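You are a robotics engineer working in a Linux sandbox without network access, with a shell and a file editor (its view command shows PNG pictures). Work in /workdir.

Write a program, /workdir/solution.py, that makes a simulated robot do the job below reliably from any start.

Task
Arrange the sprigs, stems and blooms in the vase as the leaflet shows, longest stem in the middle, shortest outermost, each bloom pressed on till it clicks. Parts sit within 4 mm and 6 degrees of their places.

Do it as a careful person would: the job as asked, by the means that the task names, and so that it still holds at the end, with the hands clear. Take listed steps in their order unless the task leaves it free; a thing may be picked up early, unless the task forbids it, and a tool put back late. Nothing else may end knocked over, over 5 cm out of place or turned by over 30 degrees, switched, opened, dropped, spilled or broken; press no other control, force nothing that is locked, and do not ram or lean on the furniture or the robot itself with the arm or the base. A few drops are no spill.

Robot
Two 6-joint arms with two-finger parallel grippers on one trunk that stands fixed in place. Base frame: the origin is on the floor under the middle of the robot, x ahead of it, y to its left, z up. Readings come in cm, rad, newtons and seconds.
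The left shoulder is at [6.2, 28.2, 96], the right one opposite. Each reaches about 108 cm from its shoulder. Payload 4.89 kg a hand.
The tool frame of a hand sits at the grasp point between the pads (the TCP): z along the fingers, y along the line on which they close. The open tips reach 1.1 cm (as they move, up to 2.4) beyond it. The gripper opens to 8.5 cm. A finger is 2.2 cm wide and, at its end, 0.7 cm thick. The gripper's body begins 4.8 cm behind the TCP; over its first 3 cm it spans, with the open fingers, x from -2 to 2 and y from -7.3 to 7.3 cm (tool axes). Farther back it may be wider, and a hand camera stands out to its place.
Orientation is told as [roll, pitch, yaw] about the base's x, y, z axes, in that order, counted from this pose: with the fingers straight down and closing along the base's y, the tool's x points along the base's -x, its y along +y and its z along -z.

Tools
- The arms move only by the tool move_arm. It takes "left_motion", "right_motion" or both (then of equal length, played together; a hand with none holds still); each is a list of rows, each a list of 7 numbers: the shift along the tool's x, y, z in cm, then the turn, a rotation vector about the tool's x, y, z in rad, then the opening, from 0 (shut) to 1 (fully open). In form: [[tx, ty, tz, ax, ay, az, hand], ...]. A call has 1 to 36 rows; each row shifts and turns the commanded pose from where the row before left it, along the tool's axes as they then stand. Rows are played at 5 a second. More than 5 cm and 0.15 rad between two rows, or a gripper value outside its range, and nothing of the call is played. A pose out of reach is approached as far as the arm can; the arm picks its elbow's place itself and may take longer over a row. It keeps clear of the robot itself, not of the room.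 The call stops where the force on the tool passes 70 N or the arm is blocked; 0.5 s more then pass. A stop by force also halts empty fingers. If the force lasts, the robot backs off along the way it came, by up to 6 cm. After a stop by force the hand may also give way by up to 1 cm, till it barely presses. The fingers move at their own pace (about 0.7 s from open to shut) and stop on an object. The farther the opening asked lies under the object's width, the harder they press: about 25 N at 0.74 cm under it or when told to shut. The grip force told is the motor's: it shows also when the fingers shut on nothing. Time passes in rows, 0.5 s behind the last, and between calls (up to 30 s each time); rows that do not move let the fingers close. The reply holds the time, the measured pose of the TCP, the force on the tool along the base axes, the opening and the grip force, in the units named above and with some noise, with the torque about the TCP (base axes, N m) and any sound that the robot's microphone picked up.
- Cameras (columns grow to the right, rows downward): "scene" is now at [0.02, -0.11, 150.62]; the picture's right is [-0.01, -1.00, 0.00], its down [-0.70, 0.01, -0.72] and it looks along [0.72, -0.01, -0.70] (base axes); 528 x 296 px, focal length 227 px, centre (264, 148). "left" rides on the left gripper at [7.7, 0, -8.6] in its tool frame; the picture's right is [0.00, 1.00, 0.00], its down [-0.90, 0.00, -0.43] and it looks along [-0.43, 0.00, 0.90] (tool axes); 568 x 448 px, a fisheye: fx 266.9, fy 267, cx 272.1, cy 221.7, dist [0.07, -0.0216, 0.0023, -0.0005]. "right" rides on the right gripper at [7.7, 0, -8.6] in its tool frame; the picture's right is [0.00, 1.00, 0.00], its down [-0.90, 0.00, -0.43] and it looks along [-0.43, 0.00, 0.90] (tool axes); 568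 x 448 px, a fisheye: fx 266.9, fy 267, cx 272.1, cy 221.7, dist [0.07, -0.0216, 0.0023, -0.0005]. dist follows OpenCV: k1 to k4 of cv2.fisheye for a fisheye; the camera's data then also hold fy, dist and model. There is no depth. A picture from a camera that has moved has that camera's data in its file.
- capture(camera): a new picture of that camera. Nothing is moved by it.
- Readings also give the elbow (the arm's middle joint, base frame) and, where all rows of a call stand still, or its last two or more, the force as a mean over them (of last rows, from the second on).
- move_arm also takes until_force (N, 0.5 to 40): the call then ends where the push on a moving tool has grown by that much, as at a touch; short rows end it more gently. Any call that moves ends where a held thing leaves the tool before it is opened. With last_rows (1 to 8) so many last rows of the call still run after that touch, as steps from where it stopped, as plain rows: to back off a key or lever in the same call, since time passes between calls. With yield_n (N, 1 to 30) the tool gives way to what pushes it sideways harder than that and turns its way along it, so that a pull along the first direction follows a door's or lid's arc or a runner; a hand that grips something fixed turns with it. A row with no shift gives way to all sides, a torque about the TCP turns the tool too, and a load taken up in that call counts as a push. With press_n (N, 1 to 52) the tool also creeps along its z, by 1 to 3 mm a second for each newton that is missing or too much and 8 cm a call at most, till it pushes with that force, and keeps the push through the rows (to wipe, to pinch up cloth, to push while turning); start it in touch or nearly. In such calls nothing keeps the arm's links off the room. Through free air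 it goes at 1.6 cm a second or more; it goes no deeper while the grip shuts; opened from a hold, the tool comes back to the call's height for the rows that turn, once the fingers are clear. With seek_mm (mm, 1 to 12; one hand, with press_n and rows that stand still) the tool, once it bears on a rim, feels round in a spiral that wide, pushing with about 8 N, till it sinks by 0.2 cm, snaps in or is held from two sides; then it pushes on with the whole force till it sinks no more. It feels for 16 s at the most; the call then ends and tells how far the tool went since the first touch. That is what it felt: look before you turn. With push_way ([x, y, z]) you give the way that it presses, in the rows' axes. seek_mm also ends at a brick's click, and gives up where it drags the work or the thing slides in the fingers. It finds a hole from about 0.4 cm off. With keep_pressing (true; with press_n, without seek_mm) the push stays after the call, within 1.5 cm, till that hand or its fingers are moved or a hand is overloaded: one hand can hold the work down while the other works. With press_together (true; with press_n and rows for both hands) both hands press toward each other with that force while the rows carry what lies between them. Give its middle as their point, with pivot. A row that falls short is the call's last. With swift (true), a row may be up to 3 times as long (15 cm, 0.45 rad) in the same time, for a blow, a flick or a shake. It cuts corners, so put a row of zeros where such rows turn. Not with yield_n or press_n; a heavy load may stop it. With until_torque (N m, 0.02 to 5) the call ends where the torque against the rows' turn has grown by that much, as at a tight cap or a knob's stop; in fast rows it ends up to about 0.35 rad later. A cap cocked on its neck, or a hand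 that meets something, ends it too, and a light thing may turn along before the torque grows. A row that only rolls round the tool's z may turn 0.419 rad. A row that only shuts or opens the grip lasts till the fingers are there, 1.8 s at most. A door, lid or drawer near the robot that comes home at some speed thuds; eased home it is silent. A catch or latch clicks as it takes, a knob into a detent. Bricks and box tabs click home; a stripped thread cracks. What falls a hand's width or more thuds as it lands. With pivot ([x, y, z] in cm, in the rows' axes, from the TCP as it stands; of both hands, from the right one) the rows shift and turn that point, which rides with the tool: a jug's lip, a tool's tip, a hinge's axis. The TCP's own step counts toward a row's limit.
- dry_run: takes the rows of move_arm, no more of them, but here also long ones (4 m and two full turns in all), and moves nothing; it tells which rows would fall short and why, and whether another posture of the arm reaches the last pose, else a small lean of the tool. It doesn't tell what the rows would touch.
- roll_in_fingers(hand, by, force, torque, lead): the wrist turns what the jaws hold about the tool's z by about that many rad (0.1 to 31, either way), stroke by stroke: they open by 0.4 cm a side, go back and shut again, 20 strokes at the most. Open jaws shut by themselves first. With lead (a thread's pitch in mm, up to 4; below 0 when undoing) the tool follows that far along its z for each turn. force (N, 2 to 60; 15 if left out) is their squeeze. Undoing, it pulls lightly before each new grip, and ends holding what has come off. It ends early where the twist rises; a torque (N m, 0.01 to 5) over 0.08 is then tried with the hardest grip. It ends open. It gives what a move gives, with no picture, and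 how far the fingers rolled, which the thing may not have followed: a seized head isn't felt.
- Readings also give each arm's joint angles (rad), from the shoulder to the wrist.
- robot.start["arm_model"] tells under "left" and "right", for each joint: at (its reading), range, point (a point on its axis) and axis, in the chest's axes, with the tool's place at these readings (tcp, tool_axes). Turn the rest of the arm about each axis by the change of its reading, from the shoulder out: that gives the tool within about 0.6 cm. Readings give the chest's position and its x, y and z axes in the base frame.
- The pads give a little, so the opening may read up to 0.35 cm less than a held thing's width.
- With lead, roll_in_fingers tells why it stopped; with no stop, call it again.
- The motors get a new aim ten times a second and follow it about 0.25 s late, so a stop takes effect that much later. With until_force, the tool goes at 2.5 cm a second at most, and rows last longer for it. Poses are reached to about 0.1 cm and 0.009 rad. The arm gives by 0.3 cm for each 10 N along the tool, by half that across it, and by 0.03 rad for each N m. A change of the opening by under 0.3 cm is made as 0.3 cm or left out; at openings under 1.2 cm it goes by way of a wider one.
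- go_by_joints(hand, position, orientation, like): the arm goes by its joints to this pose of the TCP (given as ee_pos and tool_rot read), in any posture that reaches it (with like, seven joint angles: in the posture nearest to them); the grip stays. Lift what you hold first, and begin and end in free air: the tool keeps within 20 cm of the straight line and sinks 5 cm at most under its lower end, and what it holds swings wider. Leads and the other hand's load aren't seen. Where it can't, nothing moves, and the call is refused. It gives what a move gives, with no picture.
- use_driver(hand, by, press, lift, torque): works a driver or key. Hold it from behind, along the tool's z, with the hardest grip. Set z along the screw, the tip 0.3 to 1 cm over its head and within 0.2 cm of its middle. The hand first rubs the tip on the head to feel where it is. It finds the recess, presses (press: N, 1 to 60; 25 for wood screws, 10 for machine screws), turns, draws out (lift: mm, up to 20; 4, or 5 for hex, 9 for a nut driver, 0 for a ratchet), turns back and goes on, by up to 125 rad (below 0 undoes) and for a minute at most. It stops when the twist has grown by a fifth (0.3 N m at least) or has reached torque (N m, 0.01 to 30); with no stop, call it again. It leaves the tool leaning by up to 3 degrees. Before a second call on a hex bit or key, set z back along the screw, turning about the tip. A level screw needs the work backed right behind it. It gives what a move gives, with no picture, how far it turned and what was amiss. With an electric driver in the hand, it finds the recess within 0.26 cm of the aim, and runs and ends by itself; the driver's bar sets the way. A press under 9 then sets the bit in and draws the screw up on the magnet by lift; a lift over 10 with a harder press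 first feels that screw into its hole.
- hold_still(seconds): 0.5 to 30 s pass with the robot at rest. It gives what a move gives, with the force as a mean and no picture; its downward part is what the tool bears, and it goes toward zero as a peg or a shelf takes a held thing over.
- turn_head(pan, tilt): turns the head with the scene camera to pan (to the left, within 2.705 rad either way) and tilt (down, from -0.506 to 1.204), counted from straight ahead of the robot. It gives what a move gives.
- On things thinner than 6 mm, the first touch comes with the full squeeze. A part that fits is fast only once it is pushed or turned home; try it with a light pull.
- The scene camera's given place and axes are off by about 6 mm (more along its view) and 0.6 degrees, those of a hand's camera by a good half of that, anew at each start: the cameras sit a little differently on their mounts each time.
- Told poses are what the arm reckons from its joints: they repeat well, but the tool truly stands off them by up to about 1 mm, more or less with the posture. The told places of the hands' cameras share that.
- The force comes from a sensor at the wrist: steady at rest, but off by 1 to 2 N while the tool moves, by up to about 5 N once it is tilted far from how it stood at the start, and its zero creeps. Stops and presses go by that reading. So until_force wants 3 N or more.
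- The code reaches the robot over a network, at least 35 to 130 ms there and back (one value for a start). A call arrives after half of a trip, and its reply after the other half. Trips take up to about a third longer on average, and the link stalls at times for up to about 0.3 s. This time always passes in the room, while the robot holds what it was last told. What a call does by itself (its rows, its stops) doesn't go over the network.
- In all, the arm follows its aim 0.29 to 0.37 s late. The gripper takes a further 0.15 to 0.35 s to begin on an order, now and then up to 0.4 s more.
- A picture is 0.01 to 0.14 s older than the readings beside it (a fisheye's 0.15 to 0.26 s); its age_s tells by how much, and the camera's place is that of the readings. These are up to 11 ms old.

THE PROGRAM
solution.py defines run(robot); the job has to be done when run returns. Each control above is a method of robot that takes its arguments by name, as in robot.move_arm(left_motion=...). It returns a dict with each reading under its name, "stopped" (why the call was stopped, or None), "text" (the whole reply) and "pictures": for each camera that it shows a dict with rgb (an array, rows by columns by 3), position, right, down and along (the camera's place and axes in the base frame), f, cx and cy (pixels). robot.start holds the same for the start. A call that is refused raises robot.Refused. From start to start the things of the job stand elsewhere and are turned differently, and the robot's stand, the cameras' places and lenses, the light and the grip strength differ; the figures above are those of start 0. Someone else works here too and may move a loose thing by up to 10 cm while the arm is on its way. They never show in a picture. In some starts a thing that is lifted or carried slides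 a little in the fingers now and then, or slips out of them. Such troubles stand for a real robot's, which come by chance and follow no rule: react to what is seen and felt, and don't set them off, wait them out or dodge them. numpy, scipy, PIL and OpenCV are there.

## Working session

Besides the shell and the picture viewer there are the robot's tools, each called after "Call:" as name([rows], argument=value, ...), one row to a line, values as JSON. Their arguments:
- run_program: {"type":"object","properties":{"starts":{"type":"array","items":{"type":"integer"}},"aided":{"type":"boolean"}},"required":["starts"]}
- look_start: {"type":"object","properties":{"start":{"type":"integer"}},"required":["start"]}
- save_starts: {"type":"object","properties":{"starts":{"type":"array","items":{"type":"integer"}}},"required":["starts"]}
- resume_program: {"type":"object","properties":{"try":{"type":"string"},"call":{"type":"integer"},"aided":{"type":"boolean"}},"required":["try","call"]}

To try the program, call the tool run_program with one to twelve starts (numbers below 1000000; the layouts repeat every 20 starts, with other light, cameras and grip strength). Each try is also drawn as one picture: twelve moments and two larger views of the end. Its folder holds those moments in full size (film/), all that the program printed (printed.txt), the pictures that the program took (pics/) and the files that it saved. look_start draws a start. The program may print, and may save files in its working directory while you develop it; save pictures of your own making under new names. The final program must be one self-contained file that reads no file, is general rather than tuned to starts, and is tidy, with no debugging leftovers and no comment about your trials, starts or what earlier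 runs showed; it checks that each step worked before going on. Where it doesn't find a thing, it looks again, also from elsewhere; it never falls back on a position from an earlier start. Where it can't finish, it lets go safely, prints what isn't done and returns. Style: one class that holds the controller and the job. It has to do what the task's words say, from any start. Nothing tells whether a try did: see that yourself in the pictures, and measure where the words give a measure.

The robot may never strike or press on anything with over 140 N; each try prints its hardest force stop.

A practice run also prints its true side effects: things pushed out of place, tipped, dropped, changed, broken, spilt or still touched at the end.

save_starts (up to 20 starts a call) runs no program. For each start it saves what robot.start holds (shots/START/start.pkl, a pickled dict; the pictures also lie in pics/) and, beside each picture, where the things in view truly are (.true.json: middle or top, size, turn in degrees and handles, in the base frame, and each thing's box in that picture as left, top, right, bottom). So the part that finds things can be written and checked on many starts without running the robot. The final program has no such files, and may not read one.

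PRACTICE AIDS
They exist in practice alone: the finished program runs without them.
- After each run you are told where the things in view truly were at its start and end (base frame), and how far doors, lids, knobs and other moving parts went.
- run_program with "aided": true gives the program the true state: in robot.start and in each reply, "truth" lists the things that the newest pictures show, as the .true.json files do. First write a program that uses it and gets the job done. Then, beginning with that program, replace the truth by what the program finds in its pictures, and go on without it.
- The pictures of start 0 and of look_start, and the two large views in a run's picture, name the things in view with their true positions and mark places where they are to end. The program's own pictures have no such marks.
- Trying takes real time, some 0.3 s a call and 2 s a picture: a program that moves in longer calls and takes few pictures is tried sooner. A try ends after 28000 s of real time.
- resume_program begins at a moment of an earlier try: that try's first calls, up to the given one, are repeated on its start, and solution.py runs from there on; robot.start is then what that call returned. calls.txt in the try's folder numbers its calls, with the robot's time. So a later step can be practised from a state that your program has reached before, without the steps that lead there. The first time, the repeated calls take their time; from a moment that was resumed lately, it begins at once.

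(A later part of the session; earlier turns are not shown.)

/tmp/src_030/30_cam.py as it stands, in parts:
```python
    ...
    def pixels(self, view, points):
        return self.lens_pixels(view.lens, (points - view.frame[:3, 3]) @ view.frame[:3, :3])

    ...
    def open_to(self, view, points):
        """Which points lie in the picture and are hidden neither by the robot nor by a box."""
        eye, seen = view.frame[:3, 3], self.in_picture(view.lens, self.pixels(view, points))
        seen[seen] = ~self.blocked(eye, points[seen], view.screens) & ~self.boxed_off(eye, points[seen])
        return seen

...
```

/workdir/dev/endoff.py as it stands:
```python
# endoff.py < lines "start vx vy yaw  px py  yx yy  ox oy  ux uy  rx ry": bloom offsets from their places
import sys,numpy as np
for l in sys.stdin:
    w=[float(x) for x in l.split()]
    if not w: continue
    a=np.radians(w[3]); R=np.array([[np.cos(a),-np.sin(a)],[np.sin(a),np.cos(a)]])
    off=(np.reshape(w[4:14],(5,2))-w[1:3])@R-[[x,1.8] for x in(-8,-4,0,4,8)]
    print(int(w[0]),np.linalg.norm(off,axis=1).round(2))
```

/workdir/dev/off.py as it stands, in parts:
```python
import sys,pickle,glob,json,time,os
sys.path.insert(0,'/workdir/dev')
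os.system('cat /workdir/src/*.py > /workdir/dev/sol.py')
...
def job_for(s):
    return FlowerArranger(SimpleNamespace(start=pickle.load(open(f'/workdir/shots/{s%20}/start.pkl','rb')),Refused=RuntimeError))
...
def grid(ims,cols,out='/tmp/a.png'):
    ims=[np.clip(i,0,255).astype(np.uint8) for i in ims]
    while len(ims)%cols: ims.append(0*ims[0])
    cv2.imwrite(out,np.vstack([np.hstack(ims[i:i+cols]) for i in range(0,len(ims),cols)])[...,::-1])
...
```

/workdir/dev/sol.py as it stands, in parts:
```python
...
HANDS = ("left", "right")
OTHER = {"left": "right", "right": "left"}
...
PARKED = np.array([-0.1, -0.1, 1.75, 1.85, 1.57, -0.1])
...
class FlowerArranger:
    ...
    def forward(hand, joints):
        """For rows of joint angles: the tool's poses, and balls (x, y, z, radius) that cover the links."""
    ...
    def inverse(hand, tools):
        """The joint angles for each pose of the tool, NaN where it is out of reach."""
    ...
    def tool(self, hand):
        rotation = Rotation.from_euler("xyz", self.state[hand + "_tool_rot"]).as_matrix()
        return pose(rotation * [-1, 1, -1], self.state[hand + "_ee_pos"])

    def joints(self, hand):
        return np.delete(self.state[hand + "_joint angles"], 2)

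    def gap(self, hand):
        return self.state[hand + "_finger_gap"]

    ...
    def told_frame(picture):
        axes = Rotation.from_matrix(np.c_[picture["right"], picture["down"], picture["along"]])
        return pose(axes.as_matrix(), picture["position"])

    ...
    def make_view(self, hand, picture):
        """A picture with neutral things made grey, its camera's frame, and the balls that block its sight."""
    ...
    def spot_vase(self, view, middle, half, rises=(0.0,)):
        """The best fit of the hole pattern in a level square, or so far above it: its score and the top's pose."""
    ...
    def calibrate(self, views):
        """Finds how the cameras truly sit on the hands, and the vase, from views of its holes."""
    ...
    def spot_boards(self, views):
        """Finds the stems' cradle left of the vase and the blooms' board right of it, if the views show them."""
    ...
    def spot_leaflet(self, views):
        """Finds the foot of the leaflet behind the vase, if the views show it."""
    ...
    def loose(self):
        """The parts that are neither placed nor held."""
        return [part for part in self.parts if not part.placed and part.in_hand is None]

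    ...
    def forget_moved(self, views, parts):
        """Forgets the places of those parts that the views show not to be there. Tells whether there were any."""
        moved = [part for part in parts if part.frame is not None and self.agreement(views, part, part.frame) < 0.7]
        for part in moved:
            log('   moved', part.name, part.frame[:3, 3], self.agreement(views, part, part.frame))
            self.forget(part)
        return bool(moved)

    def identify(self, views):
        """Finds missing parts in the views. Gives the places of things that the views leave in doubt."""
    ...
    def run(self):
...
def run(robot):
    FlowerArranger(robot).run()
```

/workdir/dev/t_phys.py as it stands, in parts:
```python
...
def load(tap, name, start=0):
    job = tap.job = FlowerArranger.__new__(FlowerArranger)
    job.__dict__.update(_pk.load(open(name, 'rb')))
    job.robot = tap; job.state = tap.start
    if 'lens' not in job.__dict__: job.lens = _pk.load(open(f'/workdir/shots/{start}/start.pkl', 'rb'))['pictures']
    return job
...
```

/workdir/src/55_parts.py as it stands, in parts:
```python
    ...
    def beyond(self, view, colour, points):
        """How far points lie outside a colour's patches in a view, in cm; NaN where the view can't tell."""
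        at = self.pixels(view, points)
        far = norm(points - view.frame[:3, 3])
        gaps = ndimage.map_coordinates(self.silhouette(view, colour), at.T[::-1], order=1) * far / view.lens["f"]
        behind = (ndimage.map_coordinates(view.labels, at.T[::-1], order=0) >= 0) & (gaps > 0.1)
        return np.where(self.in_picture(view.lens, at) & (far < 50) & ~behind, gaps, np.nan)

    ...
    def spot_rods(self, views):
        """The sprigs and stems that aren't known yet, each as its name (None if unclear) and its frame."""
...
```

```bash
cd /workdir && python3 dev/endoff.py <<'E'
70 72.3 13.9 -154 80.3 15.9 76.7 14.0 73.2 12.4 69.6 10.4 65.9 8.8
71 77.1 12.2 62 71.8 5.9 73.6 9.6 75.5 13.2 77.5 16.6 79.2 20.1
72 77.3 4.3 -108 81.5 11.3 80.1 7.5 79.1 3.7 77.9 -0.2 76.5 -4.2
73 72.8 5.2 171 80.3 2.0 76.5 2.8 72.7 3.5 68.5 4.0 64.6 4.6
74 78.5 12.7 -152 86.5 14.5 83.0 13.0 79.5 11.1 76.0 9.2 72.4 7.3
75 84.1 7.0 71 79.9 -0.1 81.1 3.8 82.5 7.5 83.6 11.3 85.0 15.0
76 83.3 8.7 75 79.7 1.6 80.5 5.3 81.6 9.1 82.5 13.1 83.7 16.8
77 83.2 11.5 -41 78.5 18.2 81.3 15.5 84.3 13.1 87.5 10.3 90.4 7.5
78 84.1 12.2 -86 85.4 20.3 85.6 16.4 86.1 12.5 86.4 8.4 86.4 4.4
E
ls runs/030_start79 runs/030_start79/film; ls runs/030_start79/pics | grep png | tr '\n' ' '; head -5 runs/030_start79/calls.txt
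```

```text
70 [0.11 0.04 0.16 0.17 0.02]
71 [0.09 0.09 0.16 0.11 0.07]
72 [0.05 0.16 0.1  0.19 0.34]
73 [0.21 0.03 0.2  0.08 0.08]
74 [0.38 0.12 0.16 0.19 0.13]
75 [0.16 0.01 0.13 0.12 0.15]
76 [0.26 0.03 0.08 0.12 0.12]
77 [0.18 0.06 0.25 0.12 0.11]
78 [0.06 0.09 0.27 0.23 0.08]
runs/030_start79:
calls.txt
film
film.png
pics
printed.txt
solution.py

runs/030_start79/film:
00_0s.png
01_42s.png
02_137s.png
03_265s.png
04_455s.png
05_652s.png
06_1037s.png
07_1433s.png
08_1785s.png
09_2116s.png
10_2612s.png
11_3054s.png
000_left.png 000_right.png 000_scene.png 005_left.png 007_left.png 010_left.png 012_left.png 015_left.png 019_right.png 021_right.png 024_right.png 027_right.png 029_right.png 032_right.png 036_left.png 038_left.png 041_left.png 043_left.png 046_left.png 050_right.png 052_right.png 055_right.png 058_right.png 060_right.png 062_right.png 065_right.png 067_right.png 069_right.png 073_left.png 075_left.png 078_left.png 081_left.png 083_left.png 085_left.png 089_right.png 091_right.png 093_right.png 097_left.png 099_left.png 1001_right.png 1003_right.png 1006_left.png 1008_left.png 1010_left.png 1012_left.png 1014_left.png 1016_left.png 101_left.png 1020_right.png 1022_right.png 1024_right.png 1027_left.png 1029_left.png 1031_left.png 1033_left.png 1035_left.png 1037_left.png 1039_left.png 1041_left.png 1043_left.png 1046_right.png 1048_right.png 104_left.png 1050_right.png 1052_right.png 1054_right.png 1056_right.png 1058_right.png 1060_right.png 1063_left.png 1065_left.png 106_left.png 108_left.png 111_left.png 113_left.png 115_left.png 118_left.png 120_left.png 122_left.png 126_right.png 128_right.png 130_right.png 133_right.png 135_right.png 137_right.png 140_right.png 146_left.png 148_left.png 157_right.png 162_left.png 168_right.png 170_right.png 179_left.png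 183_right.png 185_right.png 188_right.png 190_right.png 192_right.png 194_right.png 196_right.png 199_right.png 201_right.png 203_right.png 206_left.png 208_left.png 211_left.png 213_left.png 215_left.png 217_left.png 221_right.png 225_right.png 227_right.png 230_right.png 232_right.png 234_right.png 236_right.png 238_right.png 240_right.png 244_left.png 246_left.png 248_left.png 250_left.png 252_left.png 254_left.png 258_right.png 260_right.png 262_right.png 265_left.png 267_left.png 269_left.png 272_left.png 274_left.png 276_left.png 278_left.png 280_left.png 282_left.png 285_left.png 293_right.png 295_right.png 297_right.png 299_right.png 311_left.png 315_right.png 317_right.png 319_right.png 322_left.png 324_left.png 326_left.png 329_left.png 331_left.png 333_left.png 336_right.png 338_right.png 340_right.png 343_left.png 346_left.png 348_left.png 350_left.png 352_left.png 354_left.png 356_left.png 358_left.png 360_left.png 364_right.png 366_right.png 368_right.png 370_right.png 372_right.png 374_right.png 377_left.png 384_right.png 386_right.png 396_left.png 399_left.png 407_right.png 411_left.png 413_left.png 415_left.png 417_left.png 419_left.png 421_left.png 425_right.png 427_right.png 429_right.png 432_left.png 434_left.png 436_left.png 438_left.png 440_left.png 442_left.png 444_left.png 446_left.png 449_left.png 452_right.png 454_right.png 456_right.png 458_right.png 460_right.png 462_right.png 465_left.png 468_left.png 470_left.png 472_left.png 474_left.png 476_left.png 479_right.png 481_right.png 483_right.png 486_left.png 488_left.png 490_left.png 492_left.png 495_left.png 497_left.png 499_left.png 501_left.png 503_left.png 506_right.png 508_right.png 510_right.png 512_right.png 514_right.png 516_right.png 520_left.png 522_left.png 524_left.png 526_left.png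 528_left.png 530_left.png 533_right.png 535_right.png 537_right.png 540_left.png 542_left.png 544_left.png 547_left.png 549_left.png 551_left.png 553_left.png 555_left.png 557_left.png 560_right.png 562_right.png 564_right.png 566_right.png 568_right.png 570_right.png 574_left.png 576_left.png 578_left.png 580_left.png 582_left.png 584_left.png 587_right.png 589_right.png 591_right.png 594_left.png 596_left.png 598_left.png 600_left.png 602_left.png 604_left.png 607_left.png 609_left.png 611_left.png 614_right.png 616_right.png 618_right.png 620_right.png 622_right.png 624_right.png 627_left.png 629_left.png 631_left.png 633_left.png 635_left.png 637_left.png 641_right.png 643_right.png 645_right.png 648_left.png 650_left.png 652_left.png 654_left.png 656_left.png 658_left.png 660_left.png 662_left.png 664_left.png 667_right.png 669_right.png 671_right.png 674_right.png 676_right.png 678_right.png 681_left.png 683_left.png 685_left.png 687_left.png 689_left.png 691_left.png 694_right.png 696_right.png 698_right.png 701_left.png 703_left.png 705_left.png 707_left.png 709_left.png 711_left.png 714_left.png 716_left.png 718_left.png 721_right.png 723_right.png 725_right.png 727_right.png 729_right.png 731_right.png 734_left.png 736_left.png 738_left.png 740_left.png 742_left.png 744_left.png 747_right.png 749_right.png 752_right.png 755_left.png 757_left.png 759_left.png 761_left.png 763_left.png 765_left.png 767_left.png 769_left.png 771_left.png 774_right.png 776_right.png 778_right.png 780_right.png 782_right.png 784_right.png 788_left.png 790_left.png 792_left.png 794_left.png 796_left.png 798_left.png 801_right.png 803_right.png 805_right.png 808_left.png 810_left.png 812_left.png 814_left.png 816_left.png 818_left.png 820_left.png 822_left.png 824_left.png 827_right.png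 830_right.png 832_right.png 834_right.png 836_right.png 838_right.png 841_left.png 843_left.png 845_left.png 847_left.png 849_left.png 851_left.png 854_right.png 856_right.png 858_right.png 861_left.png 863_left.png 865_left.png 867_left.png 869_left.png 871_left.png 874_left.png 876_left.png 878_left.png 880_left.png 882_left.png 884_left.png 887_right.png 889_right.png 891_right.png 893_right.png 895_right.png 897_right.png 900_left.png 902_left.png 904_left.png 906_left.png 908_left.png 910_left.png 913_right.png 915_right.png 917_right.png 921_left.png 923_left.png 925_left.png 927_left.png 929_left.png 931_left.png 933_left.png 935_left.png 937_left.png 940_right.png 942_right.png 944_right.png 946_right.png 948_right.png 950_right.png 953_left.png 955_left.png 957_left.png 959_left.png 961_left.png 963_left.png 966_right.png 968_right.png 971_right.png 974_left.png 976_left.png 978_left.png 980_left.png 982_left.png 984_left.png 986_left.png 988_left.png 990_left.png 993_right.png 995_right.png 997_right.png 999_right.png 1 2.0 s move_arm
2 3.7 s move_arm
3 6.3 s move_arm
4 6.4 s capture
5 9.1 s move_arm
```

View /workdir/runs/030_start79/film.png

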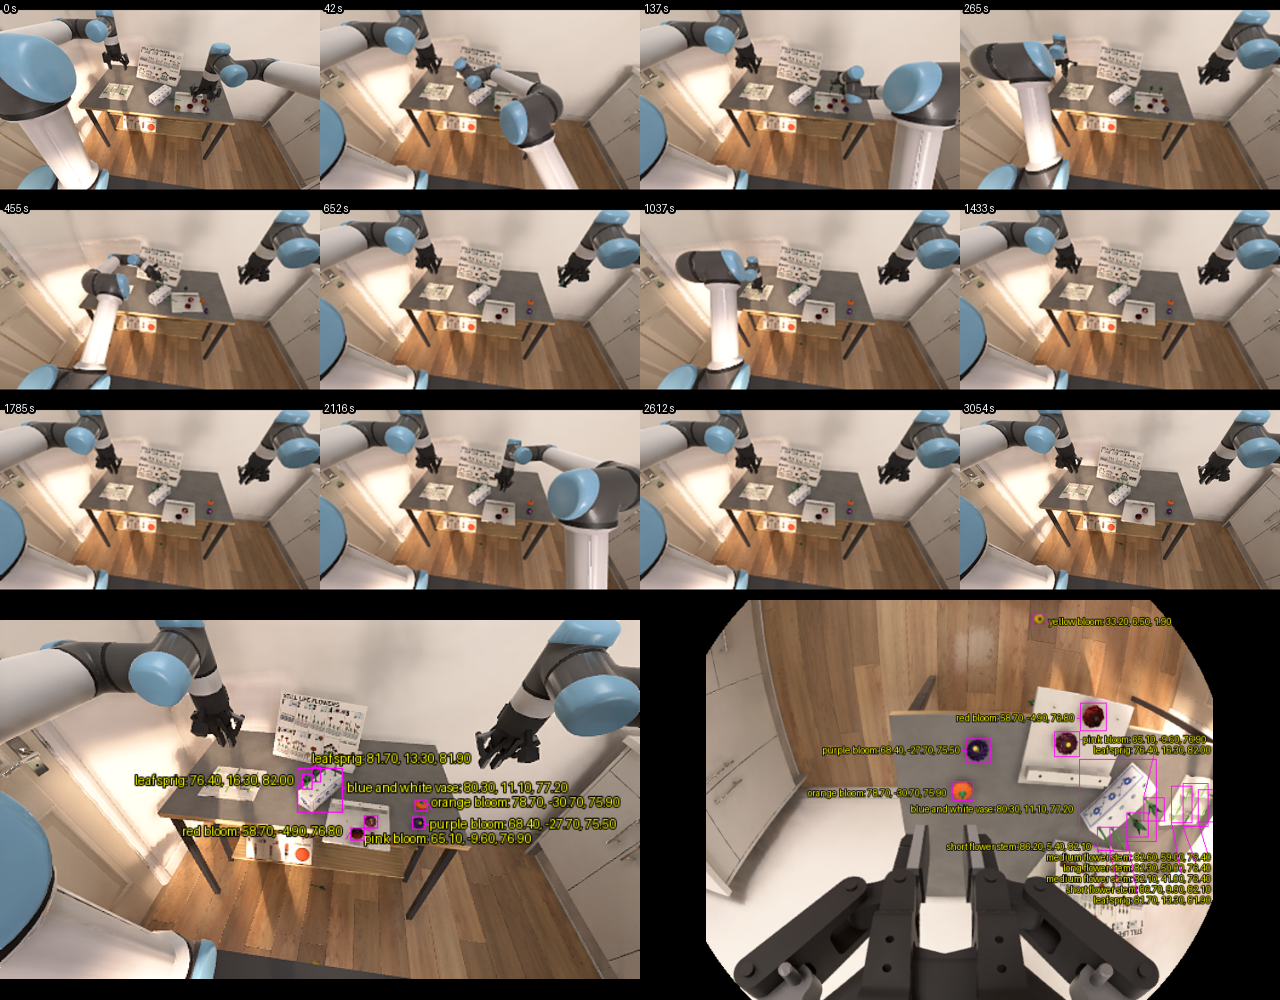

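```bash
cd /workdir && cat runs/030_start79/printed.txt; cat > /tmp/w3.py <<'E'
import json,glob,sys,cv2,numpy as np,os
d='/workdir/runs/030_start79/'
fs=sorted(glob.glob(d+'pics/*.png'),key=lambda f:int(os.path.basename(f).split('_')[0]))
a,b=int(sys.argv[1]),int(sys.argv[2]); ims=[]
for f in fs:
    n=int(os.path.basename(f).split('_')[0])
    if a<=n<=b and 'scene' not in f:
        im=cv2.resize(cv2.imread(f),(426,336),interpolation=cv2.INTER_AREA); cv2.putText(im,os.path.basename(f)[:-4],(5,20),0,.6,(0,255,255),2); ims.append(im)
while len(ims)%4: ims.append(0*ims[0])
cv2.imwrite('/tmp/a.png',np.vstack([np.hstack(ims[i:i+4]) for i in range(0,len(ims),4)]))
E
cat runs/030_start79/pics/140_right.json; sed -n '120,400p' runs/030_start79/calls.txt | awk '{printf "%s:%s%s ", $1,$2,substr($4,1,1)}'; python3 - <<'E'
import cv2,numpy as np
d='/workdir/runs/030_start79/film/'
ims=[cv2.resize(cv2.imread(d+f)[100:260,150:450],None,fx=2.5,fy=2.5,interpolation=cv2.INTER_CUBIC) for f in ('02_137s.png','03_265s.png','04_455s.png','05_652s.png')]
cv2.imwrite('/tmp/b.png',np.vstack([np.hstack(ims[:2]),np.hstack(ims[2:])]))
E
```

```text
Not done: short stem not in its place; pink bloom not in its place; red bloom not in its place; medium stem not in its place; medium stem not in its place; yellow bloom not in its place; purple bloom not in its place; long stem not in its place; orange bloom not in its place
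{"position": [71.54, -32.19, 80.96], "right": [-0.6092, 0.7909, 0.0577], "down": [0.1204, 0.0203, 0.9925], "along": [0.7838, 0.6116, -0.1075], "f": 266.9, "cx": 272.1, "cy": 221.7, "fy": 267.0, "dist": [0.07, -0.0216, 0.0023, -0.0005], "model": "fisheye", "age_s": 0.233}120:399.2m 121:399.2c 122:404.5m 123:404.6c 124:409.2m 125:410.1m 126:411.5m 127:413.8m 128:415.8m 129:417.2m 130:418.9m 131:419.0c 132:420.4m 133:427.9m 134:431.1m 135:431.1c 136:434.2m 137:435.6m 138:437.3m 139:443.1m 140:447.2m 141:447.2c 142:450.1m 143:450.1c 144:453.8m 145:454.7m 146:456.1m 147:458.4m 148:460.4m 149:461.7m 150:463.5m 151:463.5c 152:465.0m 153:471.9m 154:475.3m 155:475.4c 156:478.0m 157:478.1c 158:480.3m 159:480.4c 160:484.1m 161:484.1c 162:492.8m 163:492.9c 164:495.7m 165:495.8c 166:499.0m 167:499.1c 168:507.2m 169:507.3c 170:509.4m 171:509.4c 172:511.7m 173:511.7c 174:523.8m 175:527.5m 176:527.5c 177:530.1m 178:530.2c 179:535.1m 180:535.1c 181:548.9m 182:548.9c 183:551.8m 184:551.9c 185:554.7m 186:554.8c 187:572.3m 188:575.8m 189:575.8c 190:579.0m 191:582.7m 192:586.7m 193:586.8c 194:591.6m 195:591.7c 196:610.5m 197:610.6c 198:613.2m 199:613.3c 200:616.0m 201:616.0c 202:631.2m 203:631.3c 204:633.4m 205:633.4c 206:636.7m 207:636.7c 208:652.2m 209:655.1m 210:655.2c 211:657.9m 212:657.9c 213:660.8m 214:660.8c 215:674.2m 216:674.3c 217:676.5m 218:676.6c 219:680.6m 220:680.6c 221:694.7m 222:697.7m 223:697.7c 224:700.0m 225:700.0c 226:703.7m 227:703.8c 228:719.7m 229:723.2m 230:723.3c 231:726.4m 232:726.4c 233:729.1m 234:729.1c 235:744.3m 236:744.4c 237:748.1m 238:748.1c 239:751.8m 240:751.9c 241:764.5m 242:764.6c 243:767.2m 244:767.3c 245:771.4m 246:771.4c 247:789.4m 248:789.5c 249:792.5m 250:794.3m 251:795.8m 252:797.6m 253:805.4m 254:806.9m 255:811.1m 256:811.2c 257:815.2m 258:815.2c 259:818.6m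 260:818.7c 261:824.9m 262:825.0c 263:829.1m 264:830.1m 265:831.4m 266:832.8m 267:834.1m 268:835.5m 269:838.0m 270:839.9m 271:841.5m 272:843.3m 273:843.3c 274:844.8m 275:848.5m 276:851.6m 277:851.7c 278:854.1m 279:854.2c 280:857.4m 281:857.5c 282:864.4m 283:867.8m 284:867.9c 285:870.3m 286:870.4c 287:874.0m 288:874.1c 289:883.0m 290:883.0c 291:886.1m 292:886.1c 293:889.2m 294:889.3c 295:900.1m 296:903.2m 297:903.3c 298:905.7m 299:905.8c 300:909.6m 301:909.7c 302:921.6m 303:924.9m 304:924.9c 305:929.5m 306:929.6c 307:932.5m 308:932.5c 309:944.2m 310:944.2c 311:947.9m 312:948.0c 313:950.2m 314:950.3c 315:962.4m 316:962.5c 317:965.9m 318:966.0c 319:969.6m 320:969.7c 321:984.5m 322:987.7m 323:987.7c 324:990.2m 325:990.2c 326:993.9m 327:994.0c 328:1008.2m 329:1008.2c 330:1011.3m 331:1011.4c 332:1014.6m 333:1014.7c 334:1029.1m 335:1032.1m 336:1032.2c 337:1035.2m 338:1036.8m 339:1038.5m 340:1044.0m 341:1051.5m 342:1051.5c 343:1056.8m 344:1056.8c 345:1068.6m 346:1070.6m 347:1073.5m 348:1074.8m 349:1076.2m 350:1077.9m 351:1081.3m 352:1087.1m 353:1091.3m 354:1091.4c 355:1096.9m 356:1096.9c 357:1102.3m 358:1103.3m 359:1104.6m 360:1107.1m 361:1109.1m 362:1110.4m 363:1112.2m 364:1112.2c 365:1113.5m 366:1116.8m 367:1120.2m 368:1120.3c 369:1122.8m 370:1122.8c 371:1126.5m 372:1126.5c 373:1135.2m 374:1135.2c 375:1138.1m 376:1138.1c 377:1141.0m 378:1141.1c 379:1151.7m 380:1154.9m 381:1155.0c 382:1157.4m 383:1157.5c 384:1161.3m 385:1161.4c 386:1170.7m 387:1174.1m 388:1174.1c 389:1178.2m 390:1178.2c 391:1181.1m 392:1181.1c 393:1192.3m 394:1192.4c 395:1196.0m 396:1196.1c 397:1198.6m 398:1198.6c 399:1209.1m 400:1209.1c 
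```

View /tmp/b.png

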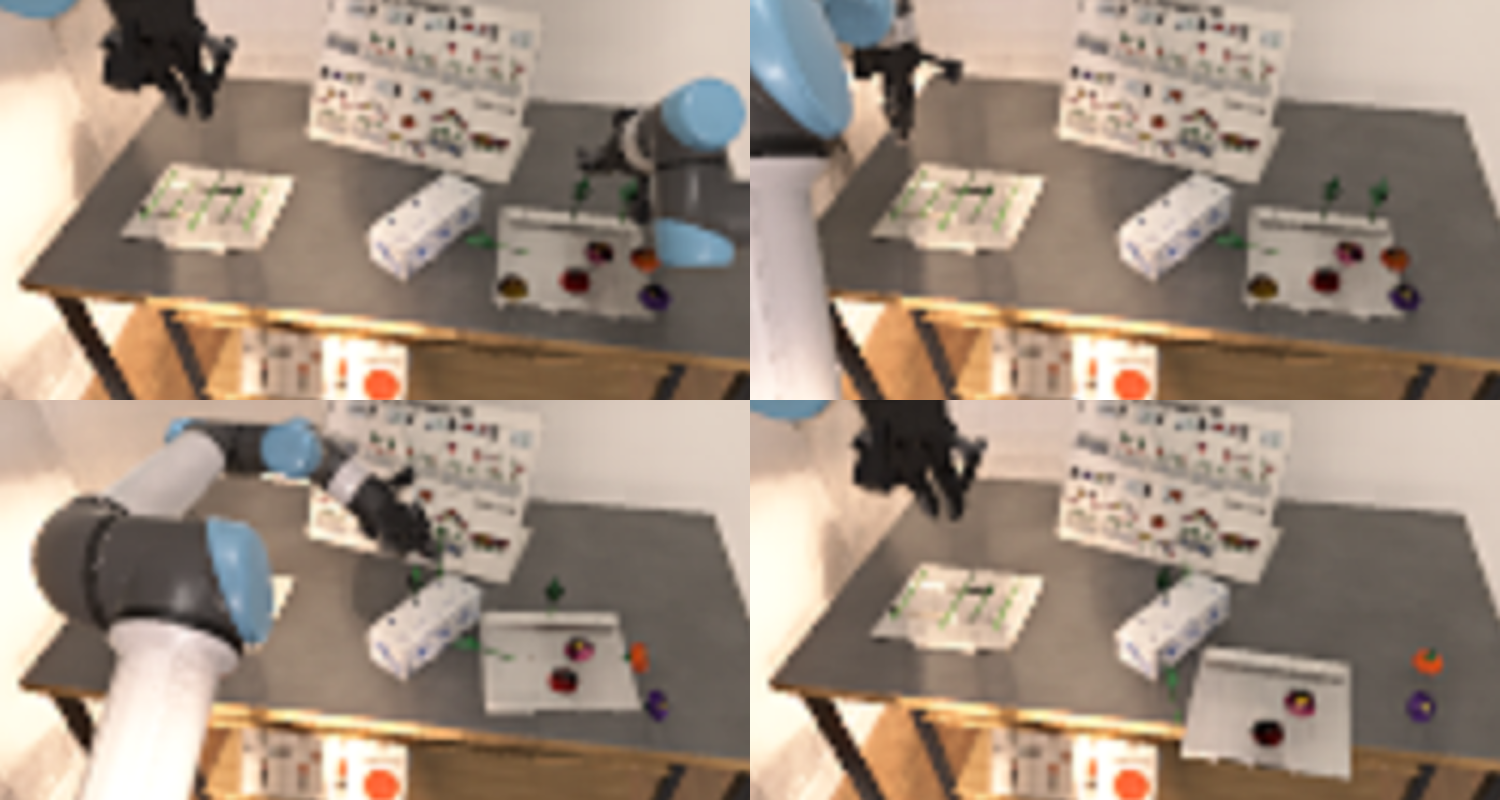

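```bash
cd /workdir && python3 /tmp/w3.py 5 58
```

```text
(no output)
```

View /tmp/a.png

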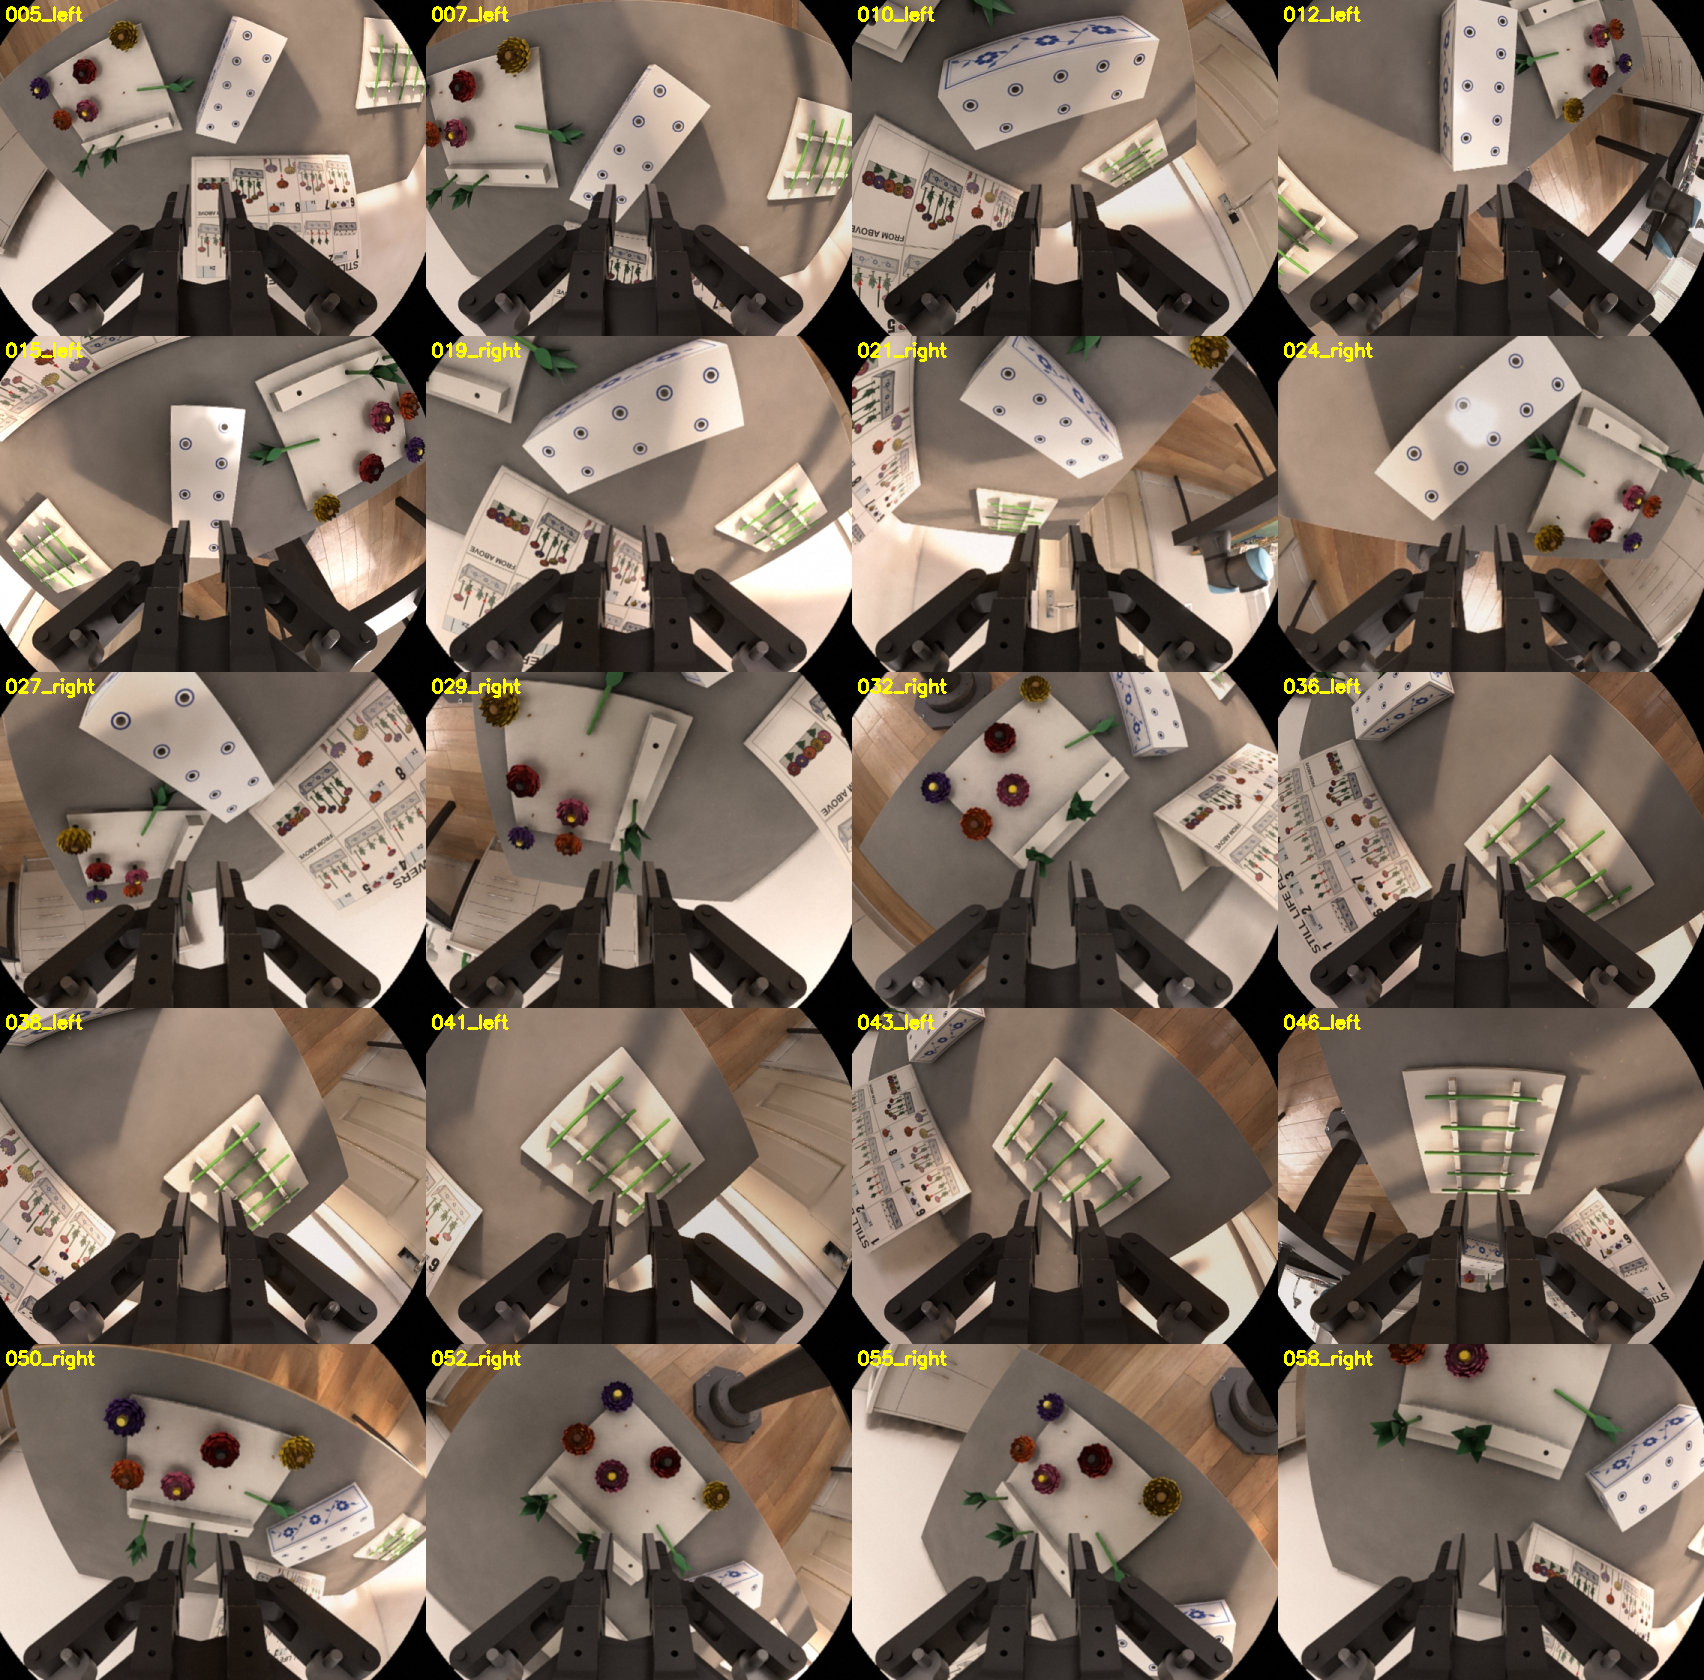

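```bash
cd /workdir && cat > dev/replay.py <<'E'
# views rebuilt from a try's pics/ (final build: no log); the other arm is taken for parked
import sys; sys.path.insert(0,'/workdir/dev')
from off import *
import sol
def picture(f):
    p=json.load(open(f[:-3]+'json')); p={k:np.array(v) if isinstance(v,list) else v for k,v in p.items()}
    p['rgb']=cv2.imread(f)[...,::-1].copy(); return p
def settool(job,hand,T,gap=None):
    job.state=dict(job.state); job.state[hand+'_ee_pos']=T[:3,3]; job.state[hand+'_tool_rot']=Rotation.from_matrix(T[:3,:3]*[-1,1,-1]).as_euler('xyz')
    q=job.inverse(hand,T)[0]; assert np.isfinite(q).all()
    job.state[hand+'_joint angles']=np.insert(q,2,0)
    if gap is not None: job.state[hand+'_finger_gap']=gap
def replay_job(run):
    d=f'/workdir/runs/{run}/pics/'; job=job_for(int(run.split('start')[-1]))
    job.lens={h:picture(d+f'000_{h}.png') for h in HANDS}
    job.files={int(os.path.basename(f).split('_')[0]):f for f in glob.glob(d+'*.png') if not os.path.basename(f).startswith('000')}
    return job
def replay_view(job,n):
    f=job.files[n]; hand=f.split('_')[-1][:-4]; p=picture(f)
    settool(job,hand,job.told_frame(p)@np.linalg.inv(job.mount[hand]),1.9)
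    settool(job,OTHER[hand],job.forward(OTHER[hand],PARKED)[0][0],1.9)
    v=job.make_view(hand,p); v.n=n; return v
def calibrated(run):
    job=replay_job(run); ns=sorted(job.files)
    v=replay_view(job,ns[0]); s,vase=job.spot_vase(v,np.array([78,6,81.5]),24,np.arange(-8,8,.4))
    job.vase,job.table=vase,vase[2,3]-6.5
    views=[replay_view(job,n) for n in ns[1:9]]; assert job.calibrate(views)
    return job,views,ns[9:]
E
cat > /tmp/w4.py <<'E'
import sys; sys.path.insert(0,'/workdir/dev')
from replay import *
sol.log=lambda *a: print(*a) if not str(a[0]).startswith(('   bloom',)) and a[0]!='   ' else None
job,views,ns=calibrated('030_start79'); print(job.vase[:3,3],job.table)
views+=[replay_view(job,n) for n in ns[:4]]; ns=ns[4:]
print(job.spot_boards(views),job.spot_leaflet(views))
new=[replay_view(job,n) for n in ns[:3]]; views=views[-18:]+new; ns=ns[3:]
for k in range(13):
    new=[replay_view(job,n) for n in ns[:3]]; print('=====',ns[:3]); ns=ns[3:]
    job.forget_moved(new,job.loose()); views=views[-18:]+new
    job.spot_boards(views); d=job.identify(views); print('doubt',d); print('missing',[p.name for p in job.parts if p.frame is None])
    if k==4: break
E
python3 /tmp/w4.py | cut -c1-220
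```

```text
[80.22 10.75 80.51] 74.01431949943928
   edges 0.48 [82.31 49.94 74.91]
   edges 0.61 [ 77.46 -13.51  74.91]
   edges 0.61 [101.61  18.03  74.21]
True True
===== [50, 52, 55]
   edges 0.67 [82.29 49.89 74.91]
   edges 0.65 [ 77.47 -13.54  74.91]
rod [90.3  49.68 76.56] [73.51 50.33 76.56] 17.099999999999998 long 1
rod [74.7  40.9  76.56] [88.8  40.9  76.56] 14.399999999999999 medium 2
rod [ 85.2  -21.8   76.86] [ 85.2  -21.8   85.86] 9.299999999999999 sprig 3
rod [76.5  54.4  76.56] [87.6  54.4  76.56] 11.4 sprig 4
rod [79.38  3.63 75.36] [77.56 -6.71 75.36] 10.799999999999999 sprig 5
rod [87.3  45.4  76.56] [76.5  45.4  76.56] 11.1 short 6
rod [ 84.9  -14.    85.86] [ 84.9  -14.    77.16] 9.0 sprig 7
rod [75.3  58.9  76.56] [84.3  58.9  76.56] 9.299999999999999 medium 8
   found pink [ 76.99 -17.56  74.85] [-0.02 -0.01  1.  ] (array([ 76.99, -17.56,  74.85]), array([-0.02, -0.01,  1.  ]), np.float64(1.0))
   found red [ 70.28 -13.95  74.91] [-0.13  0.16  0.98] (array([ 70.28, -13.95,  74.91]), array([-0.13,  0.16,  0.98]), np.float64(0.9907407407407407))
   found yellow [67.36 -4.03 74.81] [0. 0. 1.] (array([67.36, -4.03, 74.81]), array([0., 0., 1.]), np.float64(1.0))
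   found purple [ 68.37 -25.06  74.82] [-0.03 -0.08  1.  ] (array([ 68.37, -25.06,  74.82]), array([-0.03, -0.08,  1.  ]), np.float64(0.9833333333333333))
   found orange [ 76.67 -24.7   74.83] [-0.04 -0.02  1.  ] (array([ 76.67, -24.7 ,  74.83]), array([-0.04, -0.02,  1.  ]), np.float64(1.0))
   pin long [0.56 3.07]
   found long [90.1  49.72 76.55] [-1.    0.02 -0.  ] (array([73.65, 50.14, 76.5 ]), array([ 1.  , -0.03, -0.  ]), np.float64(1.0))
   pin medium [3.48 0.12]
   found medium [74.95 41.09 76.47] [ 1.   -0.03  0.01] (array([75.01, 41.06, 76.46]), array([ 1.  , -0.03,  0.01]), np.float64(1.0))
   found sprig [ 84.98 -21.62  74.91] [ 0.02 -0.03  1.  ] (array([ 84.9 , -21.62,  74.92]), array([ 0.05, -0.03,  1.  ]), np.float64(1.0))
   found sprig [87.25 54.27 76.52] [-1.    0.03 -0.  ] (array([87.27, 54.27, 76.51]), array([-1.  ,  0.03,  0.  ]), np.float64(1.0))
   found sprig [77.45 -6.64 75.29] [0.2  0.98 0.02] (array([77.42, -6.73, 75.22]), array([0.21, 0.98, 0.04]), np.float64(1.0))
   pin short [0.31 7.8 ]
   found short [87.   45.27 76.51] [-1.    0.03 -0.  ] (array([76.63, 45.58, 76.49]), array([ 1.  , -0.03,  0.  ]), np.float64(1.0))
   pin medium [3.81 0.08]
   found medium [75.21 59.15 76.49] [ 1.   -0.03  0.  ] (array([75.49, 59.15, 76.5 ]), array([ 1.  , -0.03,  0.  ]), np.float64(1.0))
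doubt [array([ 84.78, -13.72,  77.9 ])]
missing ['short']
===== [58, 60, 62]
   edges 0.67 [82.29 49.89 74.91]
   edges 0.65 [ 77.49 -13.55  74.91]
rod [ 84.9  -13.7   76.86] [ 84.9  -13.7   85.56] 9.0 sprig 1
doubt [array([ 84.8 , -13.74,  77.91])]
missing ['short']
===== [65, 67, 69]
   edges 0.68 [82.29 49.92 74.91]
   edges 0.65 [ 77.52 -13.57  74.91]
rod [ 84.9  -13.7   85.56] [ 84.9  -13.7   76.86] 9.0 sprig 1
doubt [array([ 84.84, -13.71,  77.91])]
missing ['short']
===== [73, 75, 78]
   edges 0.72 [82.27 49.88 74.91]
   edges 0.66 [ 77.51 -13.56  74.91]
rod [ 84.9  -13.7   77.16] [ 84.9  -13.7   85.56] 8.7 sprig 1
doubt [array([ 84.9 , -13.7 ,  77.91])]
missing ['short']
===== [81, 83, 85]
   edges 0.77 [82.26 49.87 74.91]
   edges 0.63 [ 77.52 -13.59  74.91]
rod [ 84.9  -13.7   76.86] [ 84.9  -13.7   85.26] 8.7 sprig 1
doubt [array([ 84.83, -13.73,  77.91])]
missing ['short']
```

```bash
cd /workdir && cat > /tmp/w5.py <<'E'
import sys; sys.path.insert(0,'/workdir/dev')
from replay import *
job,views,ns=calibrated('030_start79')
views+=[replay_view(job,n) for n in ns[:4]]; ns=ns[4:]
job.spot_boards(views),job.spot_leaflet(views)
new=[replay_view(job,n) for n in ns[:3]]; views=views[-18:]+new; ns=ns[3:]
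new=[replay_view(job,n) for n in ns[:3]]; views=views[-18:]+new
sol.log=print
job.spot_rods(views)
pts=np.c_[np.arange(75,90,.5),np.full(30,54.4),np.full(30,76.5)]
ims=[]
for v in views:
    g=job.beyond(v,'green',pts); g[~job.open_to(v,pts)]=np.nan
    if np.isfinite(g).any():
        print(v.n,-g)
        c=job.pixels(v,pts[15]).astype(int); pad=cv2.copyMakeBorder(v.rgb,80,80,80,80,0); lab=cv2.copyMakeBorder(np.uint8(v.labels==0),80,80,80,80,0)
        a=pad[c[1]:c[1]+160,c[0]:c[0]+160]; b=a.copy(); b[lab[c[1]:c[1]+160,c[0]:c[0]+160]>0]=(0,0,255)
        ims+=[cv2.resize(x,None,fx=2.5,fy=2.5,interpolation=cv2.INTER_NEAREST) for x in (a,b)]
grid(ims,4)
E
python3 /tmp/w5.py | cut -c1-220
```

```text
    False [-8.1  8.2] [0.1  0.24 0.23 0.24 0.24 0.23 0.24 0.25 0.23 0.17 0.17 0.31 0.32 0.31 0.3  0.28 0.27 0.24 0.24 0.22 0.21 0.21 0.22 0.22 0.14 0.   0.17 0.2  0.17 0.18 0.17 0.16 0.14]
rod [73.5  50.25 76.56] [90.28 49.49 76.56] 17.099999999999998 long 1
    False [-6.7  6.5] [0.08 0.22 0.22 0.23 0.24 0.23 0.16 0.19 0.3  0.32 0.3  0.3  0.28 0.26 0.25 0.23 0.23 0.23 0.23 0.21 0.18 0.16 0.13 0.23 0.26 0.25 0.23]
rod [74.7  40.9  76.56] [88.8  40.9  76.56] 14.399999999999999 medium 2
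    False [-5.2  5.3] [0.07 0.25 0.19 0.19 0.24 0.23 0.24 0.24 0.25 0.26 0.27 0.29 0.33 0.34 0.33 0.34 0.34 0.21 0.23 0.26 0.25 0.04]
rod [87.6  54.4  76.56] [76.5  54.4  76.56] 11.4 sprig 3
    False [-4.3  4. ] [0.05 0.12 0.19 0.19 0.2  0.24 0.25 0.28 0.26 0.24 0.34 0.41 0.41 0.44 0.43 0.41 0.36]
rod [ 85.5  -21.8   76.86] [ 85.5  -21.8   85.86] 9.299999999999999 sprig 4
    False [-4.9  5.1] [0.17 0.26 0.52 0.72 0.75 0.71 0.73 0.56 0.36 0.27 0.22 0.18 0.14 0.14 0.15 0.16 0.14 0.14 0.15 0.13 0.07]
rod [79.49  3.67 75.36] [77.38 -6.92 75.36] 11.1 sprig 5
    False [-5.   5.2] [0.1  0.17 0.14 0.2  0.22 0.2  0.22 0.2  0.19 0.19 0.19 0.19 0.2  0.2  0.22 0.23 0.17 0.14 0.17 0.19 0.17]
rod [87.3  45.4  76.56] [76.5  45.4  76.56] 11.1 short 6
    False [-4.1  4.1] [0.19 0.33 0.38 0.46 0.37 0.39 0.31 0.27 0.26 0.17 0.18 0.21 0.21 0.18 0.16 0.13 0.09]
rod [ 84.9  -14.    85.86] [ 84.9  -14.    77.16] 9.0 sprig 7
    False [-4.3  8.5] [0.08 0.19 0.19 0.22 0.2  0.22 0.15 0.17 0.24 0.22 0.22 0.22 0.22 0.24 0.23 0.22 0.24 0.21 0.   0.   0.   0.16 0.19 0.3  0.29 0.29]
rod [75.3  58.9  76.56] [84.3  58.9  76.56] 9.299999999999999 medium 8
36 [-1.77 -1.24 -0.72 -0.2   0.12  0.12  0.12  0.11  0.16  0.26  0.29  0.29  0.28  0.26  0.24  0.23  0.21  0.21  0.23   nan   nan   nan   nan   nan   nan   nan   nan   nan   nan   nan]
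38 [-1.77 -1.26 -0.75 -0.25  0.16  0.25  0.22  0.1   0.2   0.38  0.4   0.41  0.44  0.4   0.33  0.34  0.3   0.25  0.3   0.25  0.31  0.26  0.13  0.11  0.28  0.04   nan   nan   nan   nan]
41 [-1.74 -1.24 -0.73 -0.23  0.15  0.22  0.23  0.18  0.26  0.42  0.41  0.37  0.37  0.33  0.33  0.27  0.24  0.25  0.26  0.27  0.25  0.19  0.13  0.16  0.22 -0.19 -0.67 -1.15   nan   nan]
43 [-1.62 -1.13 -0.65 -0.18  0.08  0.12  0.12  0.16  0.21  0.27  0.26  0.24  0.29  0.27  0.24  0.23  0.21  0.23  0.23   nan   nan  0.19  0.18  0.19  0.2  -0.15 -0.56 -0.96 -1.37 -1.78]
46 [-1.76 -1.26 -0.75 -0.25  0.05  0.06  0.17  0.18  0.19  0.22  0.21  0.21  0.22  0.22  0.22  0.22  0.22  0.22  0.22  0.25  0.2   0.15  0.21  0.13  0.2  -0.19 -0.69 -1.19 -1.7  -2.2 ]
```

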